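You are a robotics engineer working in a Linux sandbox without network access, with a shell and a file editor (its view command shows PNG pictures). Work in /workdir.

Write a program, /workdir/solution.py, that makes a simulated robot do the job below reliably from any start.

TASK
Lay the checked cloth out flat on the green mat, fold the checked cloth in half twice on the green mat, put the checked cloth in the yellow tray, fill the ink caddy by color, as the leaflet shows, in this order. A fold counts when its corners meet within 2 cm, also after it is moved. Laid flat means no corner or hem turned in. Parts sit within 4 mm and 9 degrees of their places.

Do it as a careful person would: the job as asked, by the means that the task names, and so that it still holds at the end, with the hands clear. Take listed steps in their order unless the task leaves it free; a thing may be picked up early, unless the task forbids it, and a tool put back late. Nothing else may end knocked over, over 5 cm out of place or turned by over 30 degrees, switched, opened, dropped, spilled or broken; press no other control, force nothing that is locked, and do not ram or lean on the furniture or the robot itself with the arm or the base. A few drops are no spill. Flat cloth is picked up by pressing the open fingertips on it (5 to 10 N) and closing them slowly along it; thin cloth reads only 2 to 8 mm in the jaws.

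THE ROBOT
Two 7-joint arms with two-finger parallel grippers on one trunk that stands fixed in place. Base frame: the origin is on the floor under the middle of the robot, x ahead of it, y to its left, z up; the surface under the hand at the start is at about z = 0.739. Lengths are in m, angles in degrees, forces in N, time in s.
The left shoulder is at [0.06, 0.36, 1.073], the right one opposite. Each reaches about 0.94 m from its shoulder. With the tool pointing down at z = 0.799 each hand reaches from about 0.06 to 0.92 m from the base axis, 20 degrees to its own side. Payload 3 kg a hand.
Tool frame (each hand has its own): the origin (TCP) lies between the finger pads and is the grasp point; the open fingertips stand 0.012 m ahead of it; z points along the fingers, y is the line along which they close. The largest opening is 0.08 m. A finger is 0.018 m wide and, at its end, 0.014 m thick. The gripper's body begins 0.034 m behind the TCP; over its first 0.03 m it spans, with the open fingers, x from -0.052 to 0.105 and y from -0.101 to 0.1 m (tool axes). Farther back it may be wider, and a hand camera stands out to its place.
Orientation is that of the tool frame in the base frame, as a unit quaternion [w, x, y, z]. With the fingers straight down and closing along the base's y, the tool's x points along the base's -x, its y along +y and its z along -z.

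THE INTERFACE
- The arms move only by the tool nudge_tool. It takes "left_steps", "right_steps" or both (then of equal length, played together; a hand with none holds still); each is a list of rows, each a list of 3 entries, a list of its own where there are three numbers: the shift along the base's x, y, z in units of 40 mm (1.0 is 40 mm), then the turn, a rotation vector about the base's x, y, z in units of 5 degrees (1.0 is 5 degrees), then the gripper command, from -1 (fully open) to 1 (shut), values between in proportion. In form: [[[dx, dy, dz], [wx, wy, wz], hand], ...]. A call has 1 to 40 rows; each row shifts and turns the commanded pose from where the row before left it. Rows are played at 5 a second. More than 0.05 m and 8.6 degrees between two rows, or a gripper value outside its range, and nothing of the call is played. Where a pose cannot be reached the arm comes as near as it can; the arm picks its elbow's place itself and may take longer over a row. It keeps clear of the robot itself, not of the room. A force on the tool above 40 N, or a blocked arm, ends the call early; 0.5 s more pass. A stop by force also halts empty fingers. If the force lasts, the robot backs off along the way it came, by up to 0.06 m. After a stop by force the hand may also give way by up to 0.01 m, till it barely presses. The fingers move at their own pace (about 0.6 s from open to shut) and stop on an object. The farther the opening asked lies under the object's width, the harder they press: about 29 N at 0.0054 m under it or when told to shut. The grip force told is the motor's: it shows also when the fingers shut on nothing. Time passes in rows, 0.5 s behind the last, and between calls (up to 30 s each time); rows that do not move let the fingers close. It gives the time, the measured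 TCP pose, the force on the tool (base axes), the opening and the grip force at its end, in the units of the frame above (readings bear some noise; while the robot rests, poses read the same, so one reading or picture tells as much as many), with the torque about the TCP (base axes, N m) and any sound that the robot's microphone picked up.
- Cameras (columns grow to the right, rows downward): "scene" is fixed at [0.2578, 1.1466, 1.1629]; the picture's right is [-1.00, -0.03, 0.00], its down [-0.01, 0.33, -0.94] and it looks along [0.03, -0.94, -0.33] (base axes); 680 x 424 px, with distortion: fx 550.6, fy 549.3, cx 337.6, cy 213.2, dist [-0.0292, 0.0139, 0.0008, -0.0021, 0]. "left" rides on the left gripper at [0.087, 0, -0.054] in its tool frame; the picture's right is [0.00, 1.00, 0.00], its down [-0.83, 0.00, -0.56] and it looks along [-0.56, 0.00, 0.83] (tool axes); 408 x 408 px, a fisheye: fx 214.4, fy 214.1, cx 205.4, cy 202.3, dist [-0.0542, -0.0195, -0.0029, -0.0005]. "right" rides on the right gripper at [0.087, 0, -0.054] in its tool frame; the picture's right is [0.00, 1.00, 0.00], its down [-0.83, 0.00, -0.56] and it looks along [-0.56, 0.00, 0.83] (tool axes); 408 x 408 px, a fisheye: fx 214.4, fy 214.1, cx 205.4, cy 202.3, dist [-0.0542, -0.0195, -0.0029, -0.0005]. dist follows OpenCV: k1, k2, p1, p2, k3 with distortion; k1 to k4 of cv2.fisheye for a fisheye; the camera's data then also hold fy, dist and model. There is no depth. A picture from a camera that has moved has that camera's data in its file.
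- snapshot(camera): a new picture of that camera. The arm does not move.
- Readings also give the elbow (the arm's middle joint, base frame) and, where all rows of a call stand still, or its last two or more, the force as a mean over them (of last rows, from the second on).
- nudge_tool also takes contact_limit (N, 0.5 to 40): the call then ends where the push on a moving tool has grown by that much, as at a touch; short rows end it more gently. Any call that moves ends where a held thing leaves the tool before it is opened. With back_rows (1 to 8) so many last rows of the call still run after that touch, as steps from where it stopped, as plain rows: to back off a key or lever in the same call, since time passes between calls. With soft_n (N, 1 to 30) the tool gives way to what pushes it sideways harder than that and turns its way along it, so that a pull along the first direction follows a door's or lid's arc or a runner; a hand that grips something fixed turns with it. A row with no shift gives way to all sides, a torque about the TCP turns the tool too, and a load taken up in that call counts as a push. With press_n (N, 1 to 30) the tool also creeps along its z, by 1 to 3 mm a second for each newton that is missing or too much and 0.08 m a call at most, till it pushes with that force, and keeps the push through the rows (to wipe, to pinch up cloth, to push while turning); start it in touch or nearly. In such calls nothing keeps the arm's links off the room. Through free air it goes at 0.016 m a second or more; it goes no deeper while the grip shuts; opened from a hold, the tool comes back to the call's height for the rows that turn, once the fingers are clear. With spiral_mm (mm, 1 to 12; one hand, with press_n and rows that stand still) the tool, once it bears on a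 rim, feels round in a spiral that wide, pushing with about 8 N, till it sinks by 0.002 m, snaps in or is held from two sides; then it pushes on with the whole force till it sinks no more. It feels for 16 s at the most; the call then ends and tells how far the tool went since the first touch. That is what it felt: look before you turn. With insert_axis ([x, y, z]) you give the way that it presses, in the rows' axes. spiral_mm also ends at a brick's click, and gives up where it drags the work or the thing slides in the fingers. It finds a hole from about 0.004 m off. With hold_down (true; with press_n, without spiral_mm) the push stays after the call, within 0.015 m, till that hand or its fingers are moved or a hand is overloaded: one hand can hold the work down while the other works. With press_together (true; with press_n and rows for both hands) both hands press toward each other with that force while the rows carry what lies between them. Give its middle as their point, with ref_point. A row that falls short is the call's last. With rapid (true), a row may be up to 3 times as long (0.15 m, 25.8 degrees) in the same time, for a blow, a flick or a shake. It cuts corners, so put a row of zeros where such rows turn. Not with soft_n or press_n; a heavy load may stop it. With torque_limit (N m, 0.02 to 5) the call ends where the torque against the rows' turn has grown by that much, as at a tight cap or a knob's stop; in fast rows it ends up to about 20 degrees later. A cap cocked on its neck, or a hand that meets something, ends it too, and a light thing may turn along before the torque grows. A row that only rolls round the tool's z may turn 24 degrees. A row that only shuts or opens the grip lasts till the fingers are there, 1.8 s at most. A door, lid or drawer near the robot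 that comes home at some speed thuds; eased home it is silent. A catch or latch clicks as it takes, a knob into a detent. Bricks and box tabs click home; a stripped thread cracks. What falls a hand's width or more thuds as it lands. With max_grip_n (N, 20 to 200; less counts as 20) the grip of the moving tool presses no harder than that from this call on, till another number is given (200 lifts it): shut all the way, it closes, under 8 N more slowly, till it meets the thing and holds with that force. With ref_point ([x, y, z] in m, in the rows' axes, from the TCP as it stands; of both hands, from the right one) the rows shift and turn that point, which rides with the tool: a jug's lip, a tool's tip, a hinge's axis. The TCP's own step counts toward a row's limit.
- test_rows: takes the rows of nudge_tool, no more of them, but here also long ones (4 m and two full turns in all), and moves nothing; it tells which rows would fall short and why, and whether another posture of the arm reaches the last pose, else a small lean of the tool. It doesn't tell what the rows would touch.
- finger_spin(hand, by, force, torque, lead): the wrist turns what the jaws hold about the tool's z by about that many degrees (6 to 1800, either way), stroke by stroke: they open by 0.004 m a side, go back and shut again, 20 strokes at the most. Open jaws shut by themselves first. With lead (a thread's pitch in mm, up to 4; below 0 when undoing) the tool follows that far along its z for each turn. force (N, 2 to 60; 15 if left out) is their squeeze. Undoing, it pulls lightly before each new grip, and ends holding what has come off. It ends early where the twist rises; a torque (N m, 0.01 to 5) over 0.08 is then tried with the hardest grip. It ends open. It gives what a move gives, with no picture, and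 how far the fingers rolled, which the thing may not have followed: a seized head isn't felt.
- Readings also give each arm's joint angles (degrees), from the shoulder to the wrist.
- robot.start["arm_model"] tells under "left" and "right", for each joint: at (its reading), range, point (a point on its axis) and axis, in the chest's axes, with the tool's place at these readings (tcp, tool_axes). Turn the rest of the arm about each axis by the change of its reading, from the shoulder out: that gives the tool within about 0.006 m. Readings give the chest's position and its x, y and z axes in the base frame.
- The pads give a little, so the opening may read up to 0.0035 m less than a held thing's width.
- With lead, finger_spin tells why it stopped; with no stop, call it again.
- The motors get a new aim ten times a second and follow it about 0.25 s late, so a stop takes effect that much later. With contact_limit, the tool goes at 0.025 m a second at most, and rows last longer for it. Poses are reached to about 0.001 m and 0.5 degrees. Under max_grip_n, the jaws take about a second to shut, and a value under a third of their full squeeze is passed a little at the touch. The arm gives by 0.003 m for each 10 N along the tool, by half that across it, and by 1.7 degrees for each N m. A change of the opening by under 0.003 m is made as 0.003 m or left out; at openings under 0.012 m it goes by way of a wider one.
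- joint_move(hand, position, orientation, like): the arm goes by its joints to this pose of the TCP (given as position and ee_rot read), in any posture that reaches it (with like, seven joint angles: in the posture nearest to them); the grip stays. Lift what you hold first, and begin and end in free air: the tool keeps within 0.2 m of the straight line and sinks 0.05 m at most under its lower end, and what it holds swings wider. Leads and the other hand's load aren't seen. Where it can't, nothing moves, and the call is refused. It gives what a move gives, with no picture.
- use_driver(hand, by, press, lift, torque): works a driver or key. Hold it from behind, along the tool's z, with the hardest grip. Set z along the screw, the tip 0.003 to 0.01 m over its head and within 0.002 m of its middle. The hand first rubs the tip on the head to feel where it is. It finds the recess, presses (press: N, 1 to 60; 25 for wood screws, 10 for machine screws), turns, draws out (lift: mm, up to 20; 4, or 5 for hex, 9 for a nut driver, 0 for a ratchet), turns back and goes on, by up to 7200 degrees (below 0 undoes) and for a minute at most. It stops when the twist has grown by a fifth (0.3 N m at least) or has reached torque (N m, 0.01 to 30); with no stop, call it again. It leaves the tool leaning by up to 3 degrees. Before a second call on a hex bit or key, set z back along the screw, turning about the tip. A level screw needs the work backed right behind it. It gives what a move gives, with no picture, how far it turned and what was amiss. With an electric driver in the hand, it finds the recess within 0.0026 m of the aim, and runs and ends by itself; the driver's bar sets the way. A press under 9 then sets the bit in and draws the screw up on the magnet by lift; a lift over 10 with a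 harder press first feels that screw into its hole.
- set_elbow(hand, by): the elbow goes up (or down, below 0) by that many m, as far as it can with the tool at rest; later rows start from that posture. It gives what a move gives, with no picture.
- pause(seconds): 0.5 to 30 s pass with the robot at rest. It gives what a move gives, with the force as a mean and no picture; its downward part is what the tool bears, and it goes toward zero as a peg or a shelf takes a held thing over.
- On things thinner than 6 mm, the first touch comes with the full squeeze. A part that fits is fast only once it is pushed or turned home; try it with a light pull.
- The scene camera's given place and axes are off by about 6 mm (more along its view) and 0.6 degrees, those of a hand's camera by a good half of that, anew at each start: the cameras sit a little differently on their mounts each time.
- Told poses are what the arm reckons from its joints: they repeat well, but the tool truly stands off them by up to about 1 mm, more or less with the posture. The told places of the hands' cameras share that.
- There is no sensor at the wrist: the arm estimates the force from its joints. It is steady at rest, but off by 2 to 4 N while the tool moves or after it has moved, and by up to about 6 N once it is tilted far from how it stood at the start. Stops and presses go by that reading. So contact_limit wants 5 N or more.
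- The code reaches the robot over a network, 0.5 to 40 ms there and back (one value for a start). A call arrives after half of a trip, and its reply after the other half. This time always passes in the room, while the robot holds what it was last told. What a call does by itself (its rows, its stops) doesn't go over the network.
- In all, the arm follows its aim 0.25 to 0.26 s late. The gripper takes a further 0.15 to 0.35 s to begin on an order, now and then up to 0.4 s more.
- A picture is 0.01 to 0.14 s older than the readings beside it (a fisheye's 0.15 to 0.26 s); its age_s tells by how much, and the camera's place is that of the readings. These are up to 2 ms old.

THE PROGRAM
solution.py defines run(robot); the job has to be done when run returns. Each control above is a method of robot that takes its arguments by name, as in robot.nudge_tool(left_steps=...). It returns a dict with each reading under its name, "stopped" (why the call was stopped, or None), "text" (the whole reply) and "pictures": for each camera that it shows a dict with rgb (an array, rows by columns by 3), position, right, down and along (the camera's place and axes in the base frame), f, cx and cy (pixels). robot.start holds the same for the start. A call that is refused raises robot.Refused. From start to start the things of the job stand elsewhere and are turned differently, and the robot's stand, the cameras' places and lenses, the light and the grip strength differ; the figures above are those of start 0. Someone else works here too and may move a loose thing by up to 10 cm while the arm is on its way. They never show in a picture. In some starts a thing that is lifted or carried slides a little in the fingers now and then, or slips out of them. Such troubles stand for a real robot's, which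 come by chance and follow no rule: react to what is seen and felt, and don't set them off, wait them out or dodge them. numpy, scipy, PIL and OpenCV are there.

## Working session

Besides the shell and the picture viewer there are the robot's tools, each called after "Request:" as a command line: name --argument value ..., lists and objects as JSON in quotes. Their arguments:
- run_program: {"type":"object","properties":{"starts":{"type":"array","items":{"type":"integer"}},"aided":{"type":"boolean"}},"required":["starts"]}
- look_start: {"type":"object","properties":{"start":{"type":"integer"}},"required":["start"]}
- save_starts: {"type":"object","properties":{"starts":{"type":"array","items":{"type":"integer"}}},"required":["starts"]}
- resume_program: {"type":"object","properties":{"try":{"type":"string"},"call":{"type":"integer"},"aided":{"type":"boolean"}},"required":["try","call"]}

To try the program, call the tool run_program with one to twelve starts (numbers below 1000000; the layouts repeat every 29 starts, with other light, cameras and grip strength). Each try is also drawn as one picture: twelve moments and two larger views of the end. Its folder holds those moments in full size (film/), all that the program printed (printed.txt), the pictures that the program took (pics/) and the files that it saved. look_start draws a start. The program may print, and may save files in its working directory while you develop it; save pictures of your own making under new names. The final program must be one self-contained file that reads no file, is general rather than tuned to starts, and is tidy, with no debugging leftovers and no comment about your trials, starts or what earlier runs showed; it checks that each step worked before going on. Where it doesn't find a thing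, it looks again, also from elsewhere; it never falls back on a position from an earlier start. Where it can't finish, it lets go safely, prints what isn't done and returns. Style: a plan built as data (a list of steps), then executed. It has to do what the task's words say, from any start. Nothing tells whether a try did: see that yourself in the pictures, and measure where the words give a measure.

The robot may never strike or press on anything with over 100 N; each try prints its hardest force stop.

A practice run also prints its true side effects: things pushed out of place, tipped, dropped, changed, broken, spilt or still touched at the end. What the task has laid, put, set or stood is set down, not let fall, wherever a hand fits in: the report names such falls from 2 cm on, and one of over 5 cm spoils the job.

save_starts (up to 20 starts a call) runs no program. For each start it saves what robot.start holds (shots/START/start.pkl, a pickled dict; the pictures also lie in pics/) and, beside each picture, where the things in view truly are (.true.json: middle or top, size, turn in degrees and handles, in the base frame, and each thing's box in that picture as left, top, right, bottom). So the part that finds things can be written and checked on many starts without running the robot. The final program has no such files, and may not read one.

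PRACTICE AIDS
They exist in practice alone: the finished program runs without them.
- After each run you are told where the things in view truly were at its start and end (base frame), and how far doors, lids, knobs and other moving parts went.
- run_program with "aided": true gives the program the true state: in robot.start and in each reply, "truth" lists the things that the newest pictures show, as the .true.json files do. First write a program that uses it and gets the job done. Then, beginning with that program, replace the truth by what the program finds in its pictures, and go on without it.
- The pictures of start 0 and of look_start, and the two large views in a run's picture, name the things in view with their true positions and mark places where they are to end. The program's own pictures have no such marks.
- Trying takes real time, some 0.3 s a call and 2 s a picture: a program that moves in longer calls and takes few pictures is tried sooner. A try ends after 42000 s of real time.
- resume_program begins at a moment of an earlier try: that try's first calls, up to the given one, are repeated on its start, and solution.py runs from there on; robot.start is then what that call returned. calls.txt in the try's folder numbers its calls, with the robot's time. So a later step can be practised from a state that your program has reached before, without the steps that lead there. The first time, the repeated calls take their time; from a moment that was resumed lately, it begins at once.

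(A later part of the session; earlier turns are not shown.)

```bash
cd /workdir && cat src/60_cloth.py
```

```text
# ---------------------------------------------------------------- handling the cloth

HOME = np.array([0.0, 0.03])
PLEAT_WIDTH = 0.044
PLEAT_LEAD = {"left": -0.001, "right": 0.002}
OVERHANG = 0.02
CORNER_OVERHANG = 0.027
RELEASE_HEIGHT = {1: 0.023, 2: 0.027}
RELEASE_TILTS = (-34, -26, -18, -10, -2)
TRAY_WAY = np.array([(-0.056, 0.012), (-0.04, 0.055), (0.005, 0.12), (0.085, 0.165)])
DIPS = ((30, 0.028), (25, 0.026), (22, 0.023), (19, 0.02), (17, 0.017), (14, 0.013))


@dataclass
class Hold:
    """How a hand takes an end of the folded cloth: turned by yaw and leant against that end's frame."""
    hand: str
    yaw: float
    lean: float

    def pose(self, frame, along, z, tilt, opening=0.0):
        """The fingers swung ahead by tilt, with the lower one's tip at a point of the frame's first axis."""
        ahead, r = at(frame.axes[0], 0), facing(frame.yaw + self.yaw, self.lean)
        swing = turn(np.cross(ahead, UP), tilt)
        offset = ahead * np.sign(tilt) * opening / 2 - r.apply(UP) * FINGERTIP
        return Pose(at(frame.world([along, 0.0]), z) + swing.apply(offset), swing * r)


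class Fingers:
    """What the fingers do to cloth: pinch, pat, slide and let go."""
    HOVER = 0.028

    def __init__(self, table):
        self.table, self.arms = table, table.arms

    def hover(self, poses, opening, clearance=0.09):
        self.table.travel({hand: pose.raised(self.HOVER) for hand, pose in poses.items()}, opening, clearance)

    def land(self, poses):
        for hand in poses:
            self.arms.swing_elbow_out(hand)
        self.arms.move({hand: pose.raised(0.009) for hand, pose in poses.items()}, 0.05)
        for hand, pose in poses.items():
            if not self.arms.touch_down(hand, pose.raised(-0.012)):
                raise Trouble("the fingers met no surface")

    def pinch(self, poses, width):
        """Presses the open fingers on the cloth and closes them along it."""
        self.land(poses)
        for _ in range(4):
            openings = np.linspace(width, 0.0, int(width / 0.0039) + 2).repeat(2)
            if not self.arms.play({hand: [(Pose(self.arms.pose(hand).p, pose.r), opening) for opening in openings]
                                   for hand, pose in poses.items()}, press_n=8):
                break
            width = max(self.arms.opening(hand) for hand in poses)
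        self.arms.move({hand: self.arms.pose(hand).raised(0.01) for hand in poses}, 0.05, opening=0.0)

    def holding(self, hands, layers=1):
        return all(self.arms.opening(hand) >= 0.8 * layers * CLOTH_THICKNESS for hand in hands)

    def carry(self, paths):
        """Takes the held cloth along a list of poses for each hand."""
        while self.arms.play({hand: [(pose, 0.0) for pose in path] for hand, path in paths.items()}):
            hand, path = next(iter(paths.items()))
            reached = int(np.argmin([self.arms.pose(hand).gap(pose)[0] for pose in path]))
            if not self.holding(paths) or reached == len(path) - 1:
                break
            paths = {hand: path[reached + 1:] for hand, path in paths.items()}
        if not self.holding(paths):
            raise Trouble("the cloth slipped from the fingers")

    def draw(self, goals, speed=0.1):
        self.arms.move(goals, speed, within=0.008)
        if not self.holding(goals):
            raise Trouble("the cloth slipped from the fingers")

    def let_go(self, hands, ahead):
        """Opens the fingers a little, towards the side that the held fold is to fall on."""
        self.arms.play({hand: [(self.arms.pose(hand).shifted(at(ahead, 0) * (opening / 2 - 0.004)), opening)
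                               for opening in (0.012, 0.018, 0.024, 0.03)] for hand in hands})
        self.arms.lift(hands, 0.05)

    def pat(self, spots, yaw, layers):
        """Presses the cloth flat at each of the spots."""
        floor, opening = self.table.mat_z, 0.02
        hand, rs = self.table.stance(spots, [yaw])
        self.table.make_room(hand, min(spots, key=lambda xy: SIDE[hand] * xy[1]))
        poses = [on_tips(xy, floor + layers * CLOTH_THICKNESS - 0.001, r) for xy, r in zip(spots, rs)]
        self.hover({hand: poses[0]}, opening)
        track = []
        for last, pose in zip(poses[:1] + poses, poses):
            shares = np.linspace(0, 1, int(np.ceil(np.max(np.divide(last.gap(pose), [0.04, 7])))) + 1)[1:]
            track += [last.towards(pose, share).raised(self.HOVER) for share in shares]
            track += [pose.raised(height) for height in (0.024, 0.014, 0.005, 0.0, 0.0, 0.0, 0.016, self.HOVER)]
        self.arms.play({hand: [(pose, opening) for pose in track]})

    def drag(self, legs, opening, force, stride=0.012):
        """Takes the pressing fingers from one pose to another, at the height they are at. Tells why they stopped, if they did."""
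        distance, angle = np.max([start.gap(goal) for start, goal in legs.values()], 0)
        shares = np.r_[0, np.linspace(0, 1, int(max(distance / stride, angle / 3, 3)) + 1)]
        return self.arms.play({hand: [(start.towards(goal, share).raised(self.arms.pose(hand).p[2] - start.p[2]), opening)
                                      for share in shares] for hand, (start, goal) in legs.items()}, press_n=force)

    def slide(self, ways, opening=0.012, force=8, squeeze=0.0):
        """Presses the fingertips on the cloth at the first of their poses, and slides it along through the others.

        A squeeze raises a low wave between the fingers.
        """
        starts = {hand: way[0] for hand, way in ways.items()}
        self.hover(starts, opening)
        self.land(starts)
        for leg in range(max(map(len, ways.values())) - 1):
            if self.drag({hand: way[leg:leg + 2] for hand, way in ways.items()}, opening - squeeze, force):
                break
        self.arms.lift(ways, self.HOVER)

    def comb(self, frame):
        """Turns crumpled cloth a quarter round and slides it half over the table's edge and back.

        The edge turns out what is tucked under on that side. The fingers stay on the cloth until it is back.
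        """
        table, arms, mat, lead = self.table, self.arms, self.table.mat, 0.2 * frame.size[1]
        start = frame.world([0.0, lead])
        home, brink = mat.world([HOME + [lead, 0.0], [table.edge + lead, HOME[1]]])
        hand = min(HANDS, key=lambda hand: abs(arms.distance(hand, home) - 0.6))
        if arms.distance(hand, brink) < 0.35:
            raise Trouble("neither arm has room to open out the cloth at the table's edge")
        yaw = 90 + 90 * SIDE[hand]
        r = table.leaning(hand, [home, brink], mat.yaw + yaw)
        grip = {hand: on_tips(start, table.mat_z + 0.004, table.leaning(hand, [start], frame.yaw + yaw + 90))}
        table.make_room(hand, min(home, start, key=lambda xy: SIDE[hand] * xy[1]))
        self.hover(grip, 0.06)
        self.land(grip)
        for goal in (home, brink, home):
            for stride in (0.008, 0.003, 0.003, 0.003):
                now = arms.pose(hand)
                if not self.drag({hand: (on_tips(now.tip, table.mat_z, now.r), on_tips(goal, table.mat_z, r))}, 0.06, 6, stride):
                    break
        arms.lift([hand], 0.05)

    def turn_about(self, start, goal, yaws, force):
        """Slides folded cloth from one frame to another, with the open fingers pressed on its middle."""
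        table, swing = self.table, wrap(goal.yaw - start.yaw)

        def way(hand, yaw):
            r = table.leaning(hand, [start.centre], yaw - swing)
            return [on_tips(start.centre, table.mat_z, r), on_tips(goal.centre, table.mat_z, turn(UP, swing) * r)]

        def ease(option):
            hand, poses = option
            roll = self.arms.twist(hand, poses[1]) - self.arms.twist(hand, poses[0])
            return min(self.arms.reserve(hand, *poses), 0.1) - poses[0].r.apply(UP)[2] - (abs(roll - swing) > 180)

        hand, poses = max(((hand, way(hand, goal.yaw + yaw)) for yaw, hand in product(yaws, HANDS)), key=ease)
        table.make_room(hand, min(start.centre, goal.centre, key=lambda xy: SIDE[hand] * xy[1]))
        self.slide({hand: poses}, 0.07, force)

    def take_overhang(self, hold, end, depth, layers):
        """Reaches under the end that stands out over the table's edge, turns it up and takes it that deep by its faces.

        Gives how much of the cloth stands in the jaws: the more, the lower they dipped and the thicker it reads.
        """
        table, arms, hand = self.table, self.arms, hold.hand
        edge = table.edge - table.mat.local(end.centre)[0]
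        table.make_room(hand, end.centre)
        table.travel({hand: hold.pose(end, -0.006, table.z + 0.05, 20, FULL_OPENING)}, FULL_OPENING)
        for tilt, dip in DIPS:
            way = [hold.pose(end, along, table.z + height, tilt, FULL_OPENING) for along, height in (
                (-0.006, 0.02), (-0.006, -dip), (min(dip * np.tan(np.radians(tilt)) - 0.002, edge - 0.004), -dip),
                (edge - 0.004, 0.002), (depth, 0.012))]
            if arms.can_reach(hand, [pose.raised(-0.005) for pose in way]):
                break
        for pose in way:
            arms.move({hand: pose}, 0.05)
        arms.play({hand: [(hold.pose(end, depth, table.z + 0.012, tilt, opening), opening)
                          for opening in np.r_[np.linspace(0.07, 0, 8), 0, 0, 0]]})
        if not self.holding([hand], layers):
            raise Trouble("the fingers did not catch all layers of the cloth")
        return dip + np.interp(arms.opening(hand) / (layers * CLOTH_THICKNESS), (1.1, 1.35), (0.006, 0.0135))

    def lay_over(self, lays, layers):
        """Carries each held end over in an arc to its goal, where it has its tilt, and draws the opening fingers off it."""
        arms, z = self.arms, self.table.mat_z + RELEASE_HEIGHT[layers]
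        self.carry({hold.hand: [arms.pose(hold.hand).towards(hold.pose(goal, 0.0, z, tilt), share).raised(0.09 * np.sin(np.pi * share))
                                for share in np.sin(np.linspace(0.1, np.pi / 2, 28)) ** 2] for hold, goal, tilt in lays})
        arms.play({hold.hand: [(hold.pose(goal, opening, z, tilt, opening), opening)
                               for opening in np.linspace(0.012, 0.06, 11).repeat(2)] for hold, goal, tilt in lays})
        arms.lift([hold.hand for hold, _, _ in lays], 0.05)

    def put_down(self, hand):
        """Brings the cloth that a hand holds down on the mat: the higher it hangs, the farther from the table's edge."""
        table, pose = self.table, self.arms.pose(hand)
        height = pose.p[2] - table.mat_z
        spot = table.mat.world(np.clip(table.mat.local(pose.p), [min(height - 0.23, 0.0), -0.1], 0.1))
        table.make_room(hand, spot)
        for level in (height, min(height, 0.03)):
            self.arms.move({hand: self.arms.within_reach(hand, Pose(at(spot, table.mat_z + level), pose.r))}, 0.08, within=0.02)

    def release(self):
        """Lays down whatever cloth the fingers hold, and lifts them clear."""
        arms = self.arms
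        shut = sorted((hand for hand in HANDS if not arms.asked_opening[hand]), key=arms.opening)
        for hand in shut:
            if hand == shut[-1] and self.holding([hand]):
                self.put_down(hand)
            arms.set_opening([hand], FULL_OPENING)
        for hand in HANDS:
            if arms.pose(hand).p[2] < self.table.z + 0.1:
                arms.lift([hand], 0.1)
```

```bash
cd /workdir && cat src/66_steps.py
```

```text
class Cloth:
    """The steps of the job that concern the cloth."""
    SPOTS = ((-0.07, 0.34), (-0.05, 0.0), (-0.07, 0.55), (-0.07, -0.25))
    TRAY_SPOTS = ((0.15, 0.34), (0.05, 0.42), (0.22, 0.48), (0.1, 0.2))

    def __init__(self, table):
        self.table, self.arms, self.fingers = table, table.arms, Fingers(table)
        self.middle = self.folded = self.tray = None
        self.laundry_edge = -np.inf
        self.creased = False

    def look(self, spots, height=0.22, thickness=0.002, hand=None):
        hand = hand or self.table.nearer_hand(np.mean(spots, 0))
        return Sight(self.table, [self.table.look_at(hand, xy, height, self.table.mat.yaw) for xy in spots], thickness)

    def find(self):
        """Looks for the loose cloth where it should be or is likely to be, until it is seen from right above."""
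        mat = self.table.mat
        for spot in ([] if self.middle is None else [self.middle]) + list(mat.world(self.SPOTS)):
            with suppress(Trouble):
                for _ in range(3):
                    sight = self.look([spot + 0.02 * mat.axes[0]], 0.3)
                    self.middle = sight.middle
                    if np.linalg.norm(sight.middle - spot) < 0.07:
                        return sight
                    spot = sight.middle
        raise Trouble("the cloth is not to be seen")

    def look_at_mat(self):
        return self.look(self.table.mat.world(HOME + [[-0.04, 0.0], [0.06, 0.0]]), 0.27)

    def lies_on_mat(self, sight, size, slack, corner_gap):
        """Whether the cloth lies on the mat as a full rectangle of about that size."""
        return (np.abs(np.sort(sight.rect.size) - size).max() < slack and sight.corner_gaps().max() < corner_gap
                and self.table.mat.inset(sight.outline).min() > 0)

    def is_flat(self):
        """Cloth that has been crumpled keeps its creases, and lies a little smaller for them."""
        shrinkage = 0.007 * self.creased
        return self.lies_on_mat(self.look_at_mat(), CLOTH_SIDE - shrinkage, 0.01 + shrinkage, 0.015)

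    def is_halved(self):
        return self.lies_on_mat(self.look_at_folded(), [CLOTH_SIDE / 2, CLOTH_SIDE - 0.007], 0.011, 0.0095)

    def is_quartered(self):
        return self.lies_on_mat(self.look_at_folded(), CLOTH_SIDE / 2, 0.014, 0.019)

    def is_stowed(self):
        self.find_tray()
        sight = self.look([self.tray.centre], 0.22, 0.008)
        return self.tray.inset(sight.outline).min() > -0.01 and sight.rect.size.max() < CLOTH_SIDE / 2 + 0.03

    def look_at_folded(self):
        """Finds the folded cloth anew. Its frame runs along the first fold and has that on its left."""
        spots = [[-0.1, 0.0], [0.1, 0.0]] if self.folded.size[0] > 0.2 else [[0.0, 0.0]]
        sight = self.look(self.folded.world(spots), 0.22, 0.005)
        self.folded = sight.rect.seen_along(self.folded.yaw)
        return sight

    def push_over_step(self, sight):
        """Pushes the spread cloth's leading hem onto the mat. The hem climbs the mat's edge only if it meets it aslant."""
        table, mat = self.table, self.table.mat
        near, far = sight.corners()[2:]
        hem = Rect(far, sight.rect.size, angle_of(far - near))
        yaw = hem.yaw if mat.inset(far) > 0.003 else mat.yaw + 14
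        frames = [hem, Rect(far, hem.size, yaw), Rect(far - mat.axes[1] * (0.028 - mat.inset(far)), hem.size, yaw)]
        short_of_mat = max(0.043 + 0.18 * np.sin(np.radians(yaw - mat.yaw)), 0.08)
        spots = [frame.world([-0.13, short_of_mat]) for frame in frames]
        hand, rs = table.stance(spots, [hem.yaw + 90])
        table.make_room(hand, spots[-1])
        self.fingers.slide({hand: [on_tips(xy, table.z, turn(UP, frame.yaw - hem.yaw) * r)
                                   for xy, frame, r in zip(spots, frames, rs)]}, 0.07, squeeze=0.005)

    def draw_onto_mat(self, sight):
        """Slides the spread cloth by its leading corner past the tray and onto the mat, as far as one hand reaches."""
        table, mat, hem = self.table, self.table.mat, sight.hem(FAR)
        inward = np.array([-0.016, 0.007])
        start = mat.local(sight.corners()[3] + inward @ hem.axes)
        goal = HOME + inward + np.array([0.5, -0.5]) * CLOTH_SIDE - [0.06, 0.0]
        bend = np.array([min(start[0], goal[0] - 0.05), min(start[1], goal[1] + 0.03)])
        spots = mat.world([*np.linspace(start, bend, 4), goal])
        skews = max(wrap(hem.yaw - mat.yaw), 0) * np.array([1.0, 0.7, 0.4, 0.1, 0.1])
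        for count in range(len(spots), 1, -1):
            hand, rs = table.stance(spots[:count], [mat.yaw + 90])
            if all(r.apply(UP)[2] < -0.98 for r in rs):
                break
        table.make_room(hand, min(spots[:count], key=lambda xy: SIDE[hand] * xy[1]))
        self.fingers.slide({hand: [on_tips(xy, table.mat_z, turn(UP, skew) * r) for xy, skew, r in zip(spots, skews, rs)]})
        self.middle = spots[count - 1] + np.array([-0.12, 0.15]) @ mat.axes

    def square_up(self, end=FAR, reach=CLOTH_SIDE / 2 + 0.002, depth=0.025):
        """Draws the spread cloth taut by the two corners at one end, until that hem lies so far from the mat's middle."""
        table, mat, sight, ways = self.table, self.table.mat, self.look_at_mat(), {}
        hem = sight.hem(end)
        for hand, corner in zip(HANDS, sight.hem_corners(end)):
            inward = np.array([-depth * end, -0.03 * SIDE[hand]])
            start = corner + inward @ hem.axes
            goal = mat.world(HOME + inward + [reach * end, SIDE[hand] * (CLOTH_SIDE / 2 + 0.002)])
            yaws = (35, 60, 90) if end == FAR else (90,)
            _, (r, _) = table.stance([goal, start], [mat.yaw - SIDE[hand] * yaw for yaw in yaws], [hand])
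            ways[hand] = [on_tips(start, table.mat_z, turn(UP, hem.yaw - mat.yaw) * r), on_tips(goal, table.mat_z, r)]
        table.travel({hand: way[0].shifted([0, 0.05 * SIDE[hand], 0.12]) for hand, way in ways.items()})
        self.fingers.slide(ways)

    def check_free(self, sight):
        """Raises Trouble where the laundry that the cloth leant on has come along with it."""
        if len(sight.at_laundry):
            edge = self.table.mat.local(sight.at_laundry)[:, 1].max()
            self.laundry_edge = max(edge, self.laundry_edge)
            if edge < self.laundry_edge - 0.05:
                raise Trouble("the cloth is caught in the laundry")

    def open_out(self, sight):
        """Combs one side of the crumpled cloth after the other over the table's edge, and draws out the pleats between."""
        self.middle, self.creased = self.table.mat.world(HOME), True
        for _ in range(8):
            self.fingers.comb(replace(sight.rect, centre=sight.middle))
            sight = self.look_at_mat()
            if sight.area > 0.68 * CLOTH_SIDE ** 2 and np.ptp(sight.hem_corners(FAR)[:, 1]) > 0.22:
                self.square_up()
                sight = self.look_at_mat()
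            if sight.area > 0.88 * CLOTH_SIDE ** 2 and sight.corner_gaps().max() < 0.025:
                return self.square_up(NEAR, CLOTH_SIDE / 2 + 0.02)
        raise Trouble("the cloth does not open out")

    def bring_onto_mat(self):
        mat = self.table.mat
        for _ in range(6):
            sight = self.find()
            self.check_free(sight)
            corner = sight.corners()[3]
            if self.creased or sight.area < 0.5 * CLOTH_SIDE ** 2:
                return self.open_out(sight)
            if mat.inset(corner) < 0.012:
                self.push_over_step(sight)
            elif mat.local(corner)[1] > HOME[1] - CLOTH_SIDE / 2 + 0.02:
                self.draw_onto_mat(sight)
            else:
                return
        raise Trouble("the cloth does not come onto the mat")

    def lay_flat(self):
        self.bring_onto_mat()
        self.square_up()

    def fold_once(self):
        """Creased cloth does not hang straight: it is folded by its corners, if both arms have room to take them."""
        lane = self.table.mat.shifted([self.table.edge - OVERHANG, HOME[1]])
        if self.creased and all(self.arms.distance(hand, lane.world([0.0, 0.12 * SIDE[hand]])) > 0.37 for hand in HANDS):
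            self.fold_by_corners(lane)
        else:
            self.fold_by_middle()

    def fold_by_corners(self, lane):
        """Slides the near hem out over the table's edge, takes its two corners there and lays them on the far ones."""
        table, fingers, z, lays = self.table, self.fingers, self.table.mat_z + RELEASE_HEIGHT[1], []
        self.folded = Rect(lane.world([0.75 * CLOTH_SIDE, 0.0]), np.array([1.0, 0.5]) * CLOTH_SIDE, lane.yaw + 90)
        self.square_up(NEAR, OVERHANG - table.edge, 0.06)
        for hand, corner in zip(HANDS, lane.local(self.look_at_mat().hem_corners(FAR))):
            hold = Hold(hand, -90 * SIDE[hand], 0)
            bite = fingers.take_overhang(hold, lane.shifted([0.0, 0.122 * SIDE[hand]]), OVERHANG + 0.001, 1)
            goal = lane.shifted(corner + [0.009 - bite, -0.024 * SIDE[hand]])
            tilt = max(RELEASE_TILTS, key=lambda tilt: min(self.arms.reserve(hand, hold.pose(goal, 0.06, z, tilt, 0.06)), 0.01))
            lays.append((hold, goal, tilt))
        fingers.lay_over(lays, 1)
        fingers.pat(lane.world([[CLOTH_SIDE / 2 + 0.008, y] for y in np.linspace(0.12, -0.12, 4)]), lane.yaw, 2)

    def fold_by_middle(self):
        """Lifts the cloth by its middle line, so that the halves hang together, and lays it down trailing."""
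        table, fingers, mat = self.table, self.fingers, self.table.mat
        piece = self.look_at_mat().rect
        lane = Rect(mat.world(HOME + [np.clip(0.565 - mat.centre[0], -0.015, 0.065), 0.0]), MAT_SIZE, mat.yaw)
        self.folded = Rect(lane.world([-0.03, 0.0]), np.array([1.0, 0.5]) * CLOTH_SIDE, lane.yaw + 90)
        aside = {hand: 0.086 * SIDE[hand] for hand in HANDS}
        upright = {hand: table.leaning(hand, lane.world([[x, aside[hand]] for x in (-0.1, 0.1)]),
                                       lane.yaw - 90 * SIDE[hand], 10.0) for hand in HANDS}

        def pose(hand, frame, along, height):
            return on_tips(frame.world([along, aside[hand]]), table.mat_z + height,
                           turn(UP, frame.yaw - lane.yaw) * upright[hand])

        table.travel({hand: pose(hand, piece, 0, 0.13).shifted([0, 0.06 * SIDE[hand], 0]) for hand in HANDS}, PLEAT_WIDTH)
        halfway = {hand: Sight(table, [self.arms.picture(hand)]).halfway(piece, aside[hand]) for hand in HANDS}
        grips = {hand: pose(hand, piece, halfway[hand] + PLEAT_LEAD[hand], 0) for hand in HANDS}
        fingers.hover(grips, PLEAT_WIDTH)
        fingers.pinch(grips, PLEAT_WIDTH)
        fingers.draw({hand: pose(hand, piece, 0.02, 0.08) for hand in HANDS})
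        fingers.draw({hand: pose(hand, lane, 0.11, 0.16) for hand in HANDS})
        fingers.carry({hand: [pose(hand, lane, along, np.interp(along, [-0.08, 0.04, 0.12], [0.008, 0.115, 0.138]))
                              for along in np.linspace(0.1, -0.1, 23)] for hand in HANDS})
        fingers.let_go(HANDS, -lane.axes[0])
        fingers.pat(lane.world([[-0.108, y] for y in np.linspace(0.12, -0.12, 4)]), lane.yaw, 2)

    def choose_hold(self, goals):
        """The easiest way to take an end at the table's edge: the hold, the lane to take it in and the tilt at its goals.

        Goals gives, for a hold and the end's frame, the poses to be reached under each tilt, the best tilt first.
        """
        table, options = self.table, []
        for hand, yaw, lean, lane in product(HANDS, (90, -90), (0, -12), np.linspace(-0.09, 0.09, 7)):
            hold, end = Hold(hand, yaw, lean), table.mat.shifted([table.edge - OVERHANG, lane])
            takes = [hold.pose(end, 0.0, table.z + height, 30, FULL_OPENING) for height in (-0.03, 0.1)]
            for rank, (tilt, poses) in enumerate(goals(hold, end).items()):
                reserve = self.arms.reserve(hand, *takes, *poses)
                strain = (200 * max(0.015 - reserve, 0) - 3 * min(reserve, 0.04) + 0.5 * rank - 0.04 * lean
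                          + 2 * abs(lane) + abs(self.arms.twist(hand, takes[0])) / 2000
                          + (yaw > 0 and lane < -0.06))
                options.append((strain, hold, lane, tilt))
        return min(options, key=lambda option: option[0])[1:]

    def over_edge(self, sight, end, overhang, lane, yaws):
        """Slides the cloth so that a frame on its end stands out over the table's edge; gives that frame as it then is."""
        table = self.table
        outline, middle, swing = end.local(sight.outline), end.local(sight.middle), self.folded.yaw - end.yaw
        goal = table.mat.shifted([table.edge - overhang, lane])
        for force in (5, 7, 9):
            self.fingers.turn_about(end.shifted(middle), goal.shifted(middle), yaws, force)
            self.folded = Rect(goal.world(middle), self.folded.size, goal.yaw + swing)
            sight = self.look([goal.world(middle + [0.02, 0.0])], 0.24, 0.004)
            end = sight.follow(goal.shifted(middle), goal.world(outline[outline[:, 0] > 0.05])).shifted(-middle)
            if abs(goal.local(end.centre)[0]) < 0.005 and abs(wrap(end.yaw - goal.yaw)) < 5:
                return end
        raise Trouble("the cloth does not slide to the table's edge")

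    def fold_again(self):
        """Turns the strip's right end to the table's edge, takes it there and lays it on the other end."""
        z, aside = self.table.mat_z + RELEASE_HEIGHT[2], -0.005
        hold, lane, tilt = self.choose_hold(lambda hold, end: {
            tilt: [hold.pose(end, CLOTH_SIDE + 0.02, z, tilt, 0.04)] for tilt in RELEASE_TILTS})
        sight = self.look_at_folded()
        hind, middle = sight.extent(self.folded, aside)[0], np.mean(sight.extent(self.folded, -0.055))
        end = self.over_edge(sight, self.folded.shifted([hind, aside]), OVERHANG, lane, (90, -90))
        bite = self.fingers.take_overhang(hold, end, OVERHANG + 0.001, 2)
        self.fingers.lay_over([(hold, end.shifted([2 * (middle - hind) - bite + 0.003, -0.002]), tilt)], 2)
        self.folded = Rect(end.world([0.75 * CLOTH_SIDE, -aside]), np.full(2, CLOTH_SIDE / 2), end.yaw)

    def find_tray(self):
        """Looks for the tray where it was last or is likely to be, and then once more from right above it."""
        table = self.table
        for spot in ([self.tray.centre] if self.tray else []) + list(table.mat.world(self.TRAY_SPOTS)):
            hand = table.nearer_hand(spot)
            tray = tray_in(table, table.look_at(hand, spot, 0.24 if self.tray else 0.3, table.mat.yaw))
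            if tray and (not self.tray or np.linalg.norm(tray.centre - spot) > 0.02):
                tray = tray_in(table, table.look_at(hand, tray.centre, 0.22, table.mat.yaw))
            if tray:
                self.tray = tray.seen_along(table.mat.yaw)
                return
        raise Trouble("the tray is not to be seen")

    def into_tray(self, hold):
        """The way along the tray's diagonal on which the hanging packet comes to lie in it."""
        diagonal = Rect(self.tray.centre, self.tray.size, self.tray.yaw + 45)
        return [hold.pose(diagonal, along, self.table.z + TRAY_FLOOR + np.interp(along, *TRAY_WAY.T),
                          np.interp(along, [-0.06, -0.02], [20, 40]))
                for along in np.linspace(TRAY_WAY[-1, 0], TRAY_WAY[0, 0], 18)]

    def stow(self):
        """Turns the packet's loose corners to the table's edge, takes them there and lays the packet trailing into the tray."""
        table, fingers, arms = self.table, self.fingers, self.arms
        floor = table.z + TRAY_FLOOR
        self.find_tray()
        hold, lane, tilt = self.choose_hold(lambda hold, end: {20: self.into_tray(hold)[::17]})
        sight = self.look_at_folded()
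        corner = Rect(self.folded.corners()[3], self.folded.size, self.folded.yaw + 135)
        end = self.over_edge(sight, corner, CORNER_OVERHANG, lane, (90, -90, 0, 180))
        fingers.take_overhang(hold, end, CORNER_OVERHANG + 0.006, 4)
        hand = hold.hand
        for along, height in ((0.03, 0.07), (0.06, 0.14), (0.13, 0.22)):
            fingers.draw({hand: hold.pose(end, along, floor + height, 40)})
        for _ in range(3):
            fingers.draw({hand: self.into_tray(hold)[0].raised(0.06)})
            tray = tray_in(table, arms.picture(hand))
            if not tray or np.linalg.norm(tray.centre - self.tray.centre) < 0.015:
                break
            self.tray = tray.seen_along(self.tray.yaw)
        fingers.draw({hand: self.into_tray(hold)[0]})
        fingers.carry({hand: self.into_tray(hold)})
        diagonal = Rect(self.tray.centre, self.tray.size, self.tray.yaw + 45)
        arms.play({hand: [(hold.pose(diagonal, TRAY_WAY[0, 0] - 0.7 * opening, floor + 0.012 + 0.3 * opening, tilt, opening), opening)
                          for opening in np.linspace(0.012, 0.036, 6)]})
        arms.lift([hand], 0.05)
```

```bash
cd /workdir && cat src/70_parts.py
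```

```text
# ---------------------------------------------------------------- seeing the caddy and its parts

COLOURS = ("pink", "yellow", "blue")
WHITE, WOOD, GREEN, DARK, OWN, AIR = range(3, 9)
USUAL_PAINTS = np.array([[200, 125, 150], [180, 150, 30], [40, 60, 130], [160, 160, 160], [135, 100, 68],
                         [55, 110, 75]], np.float32)
CADDY_SIZE = np.array([0.158, 0.17])
CADDY_HEIGHT = 0.022
POCKET_DEPTH = 0.009
COLUMNS = (0.054, 0.0, -0.054)
BAR_ROWS = (0.0305, -0.0225)
BAR_SIZE = np.array([0.008, 0.032])
RING_RADIUS = 0.0068
FINE, COARSE = 0.0005, 0.0012


class Kind:
    """A part's shape about its middle. The profile runs from the foot up: height, half width, paint up to there."""

    def __init__(self, name, row, grip, profile, square=False):
        self.name, self.row, self.square = name, row, square
        levels, self.halves, paints = np.array(profile).T
        self.height, self.width = levels[-1], 2 * self.halves.max()
        self.levels, self.grip, self.paints = levels - self.height / 2, grip - self.height / 2, paints.astype(int)
        around = heading(np.arange(0, 360, 22.5)).T
        around /= self.half_width(around)[:, None]
        self.surface = np.concatenate([at(around * self.width_at(level) / 2, level)
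                                       for level in np.linspace(self.levels[0], self.levels[-1], 8)])
        self.radius = np.linalg.norm(self.surface, axis=1).max()
        self.waist = self.width if square else self.width_at(self.grip)
        self.steady_tilt = 0.9 * angle_of([self.height, self.width])

    def width_at(self, level):
        return 2 * np.interp(level, self.levels, self.halves, 0, 0)

    def half_width(self, local):
        x, y = local[..., 0], local[..., 1]
        return np.maximum(np.abs(x), np.abs(y)) if self.square else np.hypot(x, y)

    def contains(self, local):
        return self.half_width(local) < self.width_at(local[..., 2]) / 2

    def paint_at(self, local):
        paints = self.paints[np.clip(np.searchsorted(self.levels, local[..., 2]), 0, len(self.levels) - 1)]
        if self.square:
            paints[(local[..., 2] > 0) & (np.abs(np.hypot(local[..., 0], local[..., 1]) - RING_RADIUS) < 0.002)] = WHITE
        return np.where(self.contains(local), paints, AIR)

    def rest_height(self, r):
        return -r.apply(self.surface)[:, 2].min()

    def standing(self):
        return [turn(UP, yaw) for yaw in range(0, 90 if self.square else 1, 15)]

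    def fallen(self, propped):
        tilts = {90: 360, 180: 90} if self.square else {92: 360, 62: 360 * propped, 112: 360 * propped}
        return [turn(UP, yaw) * turn([0, 1, 0], tilt) for tilt, period in tilts.items() for yaw in range(0, period, 20)]


REFILL = Kind("refill", row=0.054, grip=0.029, profile=[
    (0, 0.011, OWN), (0.011, 0.011, OWN), (0.026, 0.011, WHITE), (0.0335, 0.011, OWN), (0.039, 0.007, OWN),
    (0.0495, 0.007, WHITE), (0.060, 0.0025, WHITE)])
DAUBER = Kind("dauber", row=0.004, grip=0.038, profile=[
    (0, 0.014, OWN), (0.0065, 0.014, OWN), (0.0115, 0.014, WOOD), (0.019, 0.0085, WOOD), (0.0335, 0.011, OWN),
    (0.045, 0.011, OWN), (0.052, 0.006, OWN)])
CUBE = Kind("cube", row=-0.051, grip=0.0245, square=True, profile=[
    (0, 0.016, DARK), (0.007, 0.0165, DARK), (0.018, 0.0165, OWN), (0.021, 0.015, OWN)])
KINDS = (REFILL, DAUBER, CUBE)


@dataclass(eq=False)
class Part:
    """The pose is that of the part's middle; None while its place is unknown."""
    kind: Kind
    colour: int
    pose: Pose = None

    @property
    def name(self):
        return f"{COLOURS[self.colour]} {self.kind.name}"

    @property
    def pocket(self):
        return np.array([self.kind.row, COLUMNS[self.colour]])

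    @property
    def axis(self):
        return self.pose.r.apply(UP)

    @property
    def tilt(self):
        return np.degrees(np.arccos(np.clip(self.axis[2], -1, 1)))

    @property
    def upright(self):
        return self.tilt < 8

    def surface(self):
        return self.pose.p + self.pose.r.apply(self.kind.surface)


def chroma(rgb):
    """A colour's hue as a direction and its strength as a length."""
    red, green, blue = np.moveaxis(rgb, -1, 0)
    return np.stack([1.5 * (red - green), blue - green], -1) / (rgb.max(-1, keepdims=True) + 8)


def edge_field(image, faint):
    """Each pixel's edge as a vector at twice its angle, which comes near length 1 well above the faint slope."""
    down, right = np.gradient(image.astype(np.float32), axis=(0, 1))
    doubled = np.stack([(down ** 2 - right ** 2).sum(-1), 2 * (down * right).sum(-1)], -1)
    return doubled / ((down ** 2 + right ** 2).sum(-1, keepdims=True) + np.float32(faint ** 2))


def caddy_paints(local):
    """The paints of the empty caddy's top, at points in its own axes."""
    paints = np.where((np.abs(local) < CADDY_SIZE / 2).all(-1), WOOD, WHITE)
    for colour, column in enumerate(COLUMNS):
        for row in BAR_ROWS:
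            paints[(np.abs(local - [row, column]) < BAR_SIZE / 2).all(-1)] = colour
        for kind in KINDS:
            paints[kind.half_width(local - [kind.row, column]) < kind.width / 2 + 0.001] = colour
    return paints


@cache
def caddy_edges(swing):
    """The edges of the caddy's top when it is turned by swing: the crosswise ones and the lengthwise ones."""
    paints = caddy_paints(Grid(Rect(np.zeros(2), CADDY_SIZE + 0.008, -swing), FINE).xy)
    lines = edge_field(cv2.GaussianBlur((paints == WOOD) * 1.0, (0, 0), 1.5)[..., None], 0.6)
    return lines * (lines[..., :1] > 0), lines * (lines[..., :1] < 0)


def rough_caddy(table, picture):
    """The caddy's place from its pattern, and the colours that the paints have in this light; None if it isn't seen."""
    grid = Grid(Rect(picture.eye[:2], np.full(2, 0.6), table.mat.yaw), 0.003)
    rgb, seen = picture.colours(at(grid.xy, table.z + CADDY_HEIGHT))
    shades = chroma(without_cast(rgb, seen))
    shades[~seen] = 0
    best, caddy = 0.55, None
    for yaw in table.mat.yaw + np.arange(-180, 180, 3):
        patch = Grid(Rect(np.zeros(2), np.full(2, 0.201), table.mat.yaw - yaw), grid.cell)
        match = cv2.matchTemplate(shades, chroma(USUAL_PAINTS)[caddy_paints(patch.xy)], cv2.TM_CCOEFF_NORMED)
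        if match.max() > best:
            corner = np.array(np.unravel_index(match.argmax(), match.shape))
            best, caddy = match.max(), Rect(grid.world(corner + (patch.shape[0] - 1) / 2), CADDY_SIZE, yaw)
    if caddy is None:
        return None
    paints = caddy_paints(caddy.local(grid.xy))
    near = seen & (caddy.inset(grid.xy) > -0.03) & (table.mat.inset(grid.xy) < -0.005)
    samples = [rgb[grid.grown(near & (paints == paint), -0.003)] for paint in range(GREEN)]
    if min(map(len, samples)) < 20:
        return None
    palette = np.array([np.median(sample, 0) for sample in samples])
    return caddy, np.vstack([palette, USUAL_PAINTS[GREEN] * palette[WHITE] / USUAL_PAINTS[WHITE]])


class View:
    """A picture read as paints: for each pixel, how much it looks like each of them or like its surroundings."""

    def __init__(self, picture, palette):
        self.picture = picture
        balance = palette[WHITE].mean() / palette[WHITE]
        rgb = cv2.GaussianBlur(picture.rgb, (0, 0), 0.7) * balance
        self.tones = np.log(rgb + 20, dtype=np.float32)
        shades, pure = chroma(rgb), chroma(palette * balance)[:, None, None]
        strength = np.clip((shades * pure).sum(-1) / ((pure ** 2).sum(-1) + 1e-6), 0.75, 1.4)
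        surroundings = chroma(cv2.medianBlur(picture.rgb.astype(np.uint8), 141) * balance)
        distances = ((shades - np.concatenate([strength[..., None] * pure, surroundings[None]])) ** 2).sum(-1)
        dark = np.clip(2.5 - 12 * rgb.max(-1) / np.percentile(rgb[picture.clear > 0], 85), 0, 1)
        *looks, plain = np.exp((distances.min(0) - distances) / 0.025) * (1 - dark)
        self.looks, self.plain = np.array([*looks, dark], np.float16), plain.astype(np.float32)
        self.free, self.expected = picture.clear, self.plain

    def without(self, others):
        """Leaves out what other parts cover."""
        free = np.ones(self.plain.shape, np.uint8)
        for part in others:
            cv2.fillConvexPoly(free, cv2.convexHull(np.round(self.picture.pixels(part.surface())).astype(np.int32)), 0)
        self.free = cv2.erode(free, None, iterations=2) * self.picture.clear
        return self

    def expect_bare(self, table, caddy):
        """Notes how well the bare table, the mat and the empty caddy explain each pixel."""
        pixels = np.stack(np.indices(self.plain.shape)[::-1], -1)
        paints = caddy_paints(caddy.local(self.picture.on_level(pixels, table.z + CADDY_HEIGHT)))
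        ground = self.picture.on_level(pixels, table.z)
        paints[(paints == WHITE) & (caddy.inset(ground) > 0)] = WOOD
        paints[(paints == WHITE) & (table.mat.inset(ground) > 0)] = GREEN
        self.expected = np.maximum(np.take_along_axis(self.looks, paints[None], 0)[0], self.plain)
        return self

    def gain(self, paint):
        """How much better this paint explains each pixel than what is expected there."""
        return (self.looks[paint] - self.expected) * self.free

    def read(self, image, points):
        return cv2.remap(image.astype(np.float32), self.picture.pixels(points).astype(np.float32), None, cv2.INTER_LINEAR)

    def blots(self, colour, z):
        """The spots of the level z where this colour shows and is not expected."""
        found = ndimage.binary_opening(self.gain(colour) > 0.4)
        count, _, stats, middles = cv2.connectedComponentsWithStats(found.astype(np.uint8))
        spots = self.picture.on_level(middles[1:][stats[1:, cv2.CC_STAT_AREA] > 40], z)
        return spots[np.linalg.norm(spots - self.picture.eye, axis=1) < 1.45 * (self.picture.eye[2] - z), :2]

    def ring_contrast(self, top):
        """How much paler than its inside and outside the ring on a cube's lid shows, at the best place near that point."""
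        middles = Grid(Rect(top[:2], np.full(2, 0.011), 0.0), 0.001).xy.reshape(-1, 1, 2)
        around, paleness = heading(np.arange(0, 360, 15)).T, self.tones.min(-1)
        inside, ring, outside = (self.read(paleness, at(middles + around * RING_RADIUS * k, top[2])) for k in (0.2, 1, 1.8))
        return np.median(ring - np.maximum(inside, outside), 1).max()

    def likeness(self, caddy, z):
        """How well the wood and the paints that show at this place of the caddy agree with its pattern; 1 at best."""
        xy = Grid(Rect(caddy.centre, CADDY_SIZE + 0.02, caddy.yaw), 0.002).xy
        free, paints = self.read(self.free, at(xy, z)) > 0.5, caddy_paints(caddy.local(xy))
        seen = np.array([self.read(self.looks[paint], at(xy, z))[free] for paint in range(GREEN)])
        pattern = np.array([paints[free] == paint for paint in range(GREEN)], float)
        seen, pattern = (unit(np.ravel(one - one.sum(1, keepdims=True) / (free.sum() + 1))) for one in (seen, pattern))
        return seen @ pattern

    def fit_caddy(self, caddy, z):
        """The caddy's place near the given one, and the share of its lengthwise or crosswise edges, if less, that show."""
        grid = Grid(Rect(caddy.centre, CADDY_SIZE + 0.022, caddy.yaw), FINE)
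        free = self.read(self.free, at(grid.xy, z))
        edges = edge_field(self.read(self.tones, at(grid.xy, z)), 0.08) * free[..., None]
        fits = []
        for swing in np.arange(-3, 3.1, 0.5):
            shares = np.array([cv2.matchTemplate(edges, lines, cv2.TM_CCORR)
                               / (cv2.matchTemplate(free, np.linalg.norm(lines, axis=-1), cv2.TM_CCORR) + 25)
                               for lines in caddy_edges(swing)])
            both = shares.mean(0)
            peak = ndimage.center_of_mass(np.exp((both - both.max()) / 0.02))
            moved = Rect(caddy.world((peak - (np.array(both.shape) - 1) / 2) * FINE), CADDY_SIZE, caddy.yaw + swing)
            fits.append((both.max(), moved, shares.min(0).flat[both.argmax()]))
        return max(fits, key=lambda fit: fit[0])[1:]


class Window:
    """A small square of a view about a point, in which a part's drawing is tried at many places at once."""

    def __init__(self, view, colour, centre, half, cell):
        self.eye, self.centre, self.cell = view.picture.eye, centre, cell
        self.along = unit(centre - self.eye)
        across = unit(np.cross(self.along, view.picture.axes[:, 1]))
        self.axes = np.array([across, np.cross(self.along, across)])
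        points = self.points(half)
        self.free = view.read(view.free, points)
        self.gains = {paint: view.read(view.gain(colour if paint == OWN else paint), points) for paint in (OWN, WOOD, DARK)}
        self.blur = max(0.7, np.linalg.norm(centre - self.eye) / view.picture.focal[0] / cell)
        self.edges = edge_field(view.read(view.tones, points), 0.05 / self.blur) * self.free[..., None]

    def points(self, half):
        steps = np.arange(-round(half / self.cell), round(half / self.cell) + 1) * self.cell
        return self.centre + np.stack(np.meshgrid(steps, steps, indexing="ij"), -1) @ self.axes

    def drawing(self, kind, r):
        """The paints that the part would show at the window's centre."""
        points = self.points(kind.radius + 0.003)
        rays = (points - self.eye) / np.linalg.norm(self.centre - self.eye) @ r.as_matrix()
        points = (points - self.centre) @ r.as_matrix()
        depths = np.full(points.shape[:2] + (1,), kind.radius)
        extent = r.apply(kind.surface) @ self.along
        for depth in np.arange(extent.max(), extent.min() - self.cell, -self.cell):
            depths[kind.contains(points + depth * rays)] = depth
        return kind.paint_at(points + depths * rays)

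    def evidence(self, part, r, middles):
        """For each place of the part's middle: painted area borne out and in view, outline borne out and in view."""
        paints = self.drawing(part.kind, r)
        masks = {paint: (paints == paint).astype(np.float32) for paint in (OWN, WOOD, DARK, WHITE, AIR)}
        lines = edge_field(cv2.GaussianBlur(np.dstack(list(masks.values())), (0, 0), self.blur), 1 / self.blur)

        def tried(image, pattern):
            return cv2.matchTemplate(image, pattern, cv2.TM_CCORR) * self.cell ** 2

        painted = sum(tried(gain, masks[paint]) for paint, gain in self.gains.items())
        totals = [painted, tried(self.free, masks[OWN] + masks[WOOD] + masks[DARK]),
                  tried(self.edges, lines), tried(self.free, np.linalg.norm(lines, axis=-1))]
        rays = middles - self.eye
        shifts = rays * ((self.centre - self.eye) @ self.along / (rays @ self.along))[:, None] @ self.axes.T
        index = shifts / self.cell + (len(painted) - 1) / 2
        return np.array([ndimage.map_coordinates(total, index.T, order=1, mode="nearest") for total in totals])


@dataclass
class Match:
    """How well a pose explains the pictures: the shares of the part's paint and of its outline that they bear out."""
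    pose: Pose
    paint: float
    outline: float

    @property
    def score(self):
        return 0.3 * self.paint + self.outline


def best_match(views, part, turns, xy, floor, reach, cell):
    """The best of the part's poses that rest on the floor within reach of xy, turned in one of the given ways."""
    spots = Grid(Rect(xy, np.full(2, 2 * reach), 0.0), 0.7 * cell).xy.reshape(-1, 2)
    centre = at(xy, floor + part.kind.rest_height(turns[0]))
    windows = [Window(view, part.colour, centre, part.kind.radius + 1.5 * reach + 0.008, cell) for view in views]
    windows = [window for window in windows if window.free.mean() > 0.1] or windows[:1]
    matches = []
    for r in turns:
        middles = at(spots, floor + part.kind.rest_height(r))
        area, shown, outline, drawn = sum(window.evidence(part, r, middles) for window in windows)
        tries = Match(None, area / (shown + 5e-5), outline / (drawn + 5e-6))
        k = tries.score.argmax()
        matches.append(Match(Pose(middles[k], r), tries.paint[k], tries.outline[k]))
    return max(matches, key=lambda match: match.score)


def refined(views, part, match, floor, cell):
    """The match improved by small turns of the part."""
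    for step in (8.0, 4.0, 2.0):
        r = match.pose.r
        swings = [turn(UP, 0)]
        if part.kind.square or r.apply(UP)[2] < 0.99:
            swings += [turn(UP, step), turn(UP, -step)]
        if not part.kind.square and r.apply(UP)[2] < 0.99:
            swings += [turn(np.cross(UP, r.apply(UP)), angle) for angle in (step, -step)]
        if len(swings) > 1 or step == 2.0:
            match = best_match(views, part, [swing * r for swing in swings], match.pose.p[:2], floor, 0.004, cell)
    return match
```

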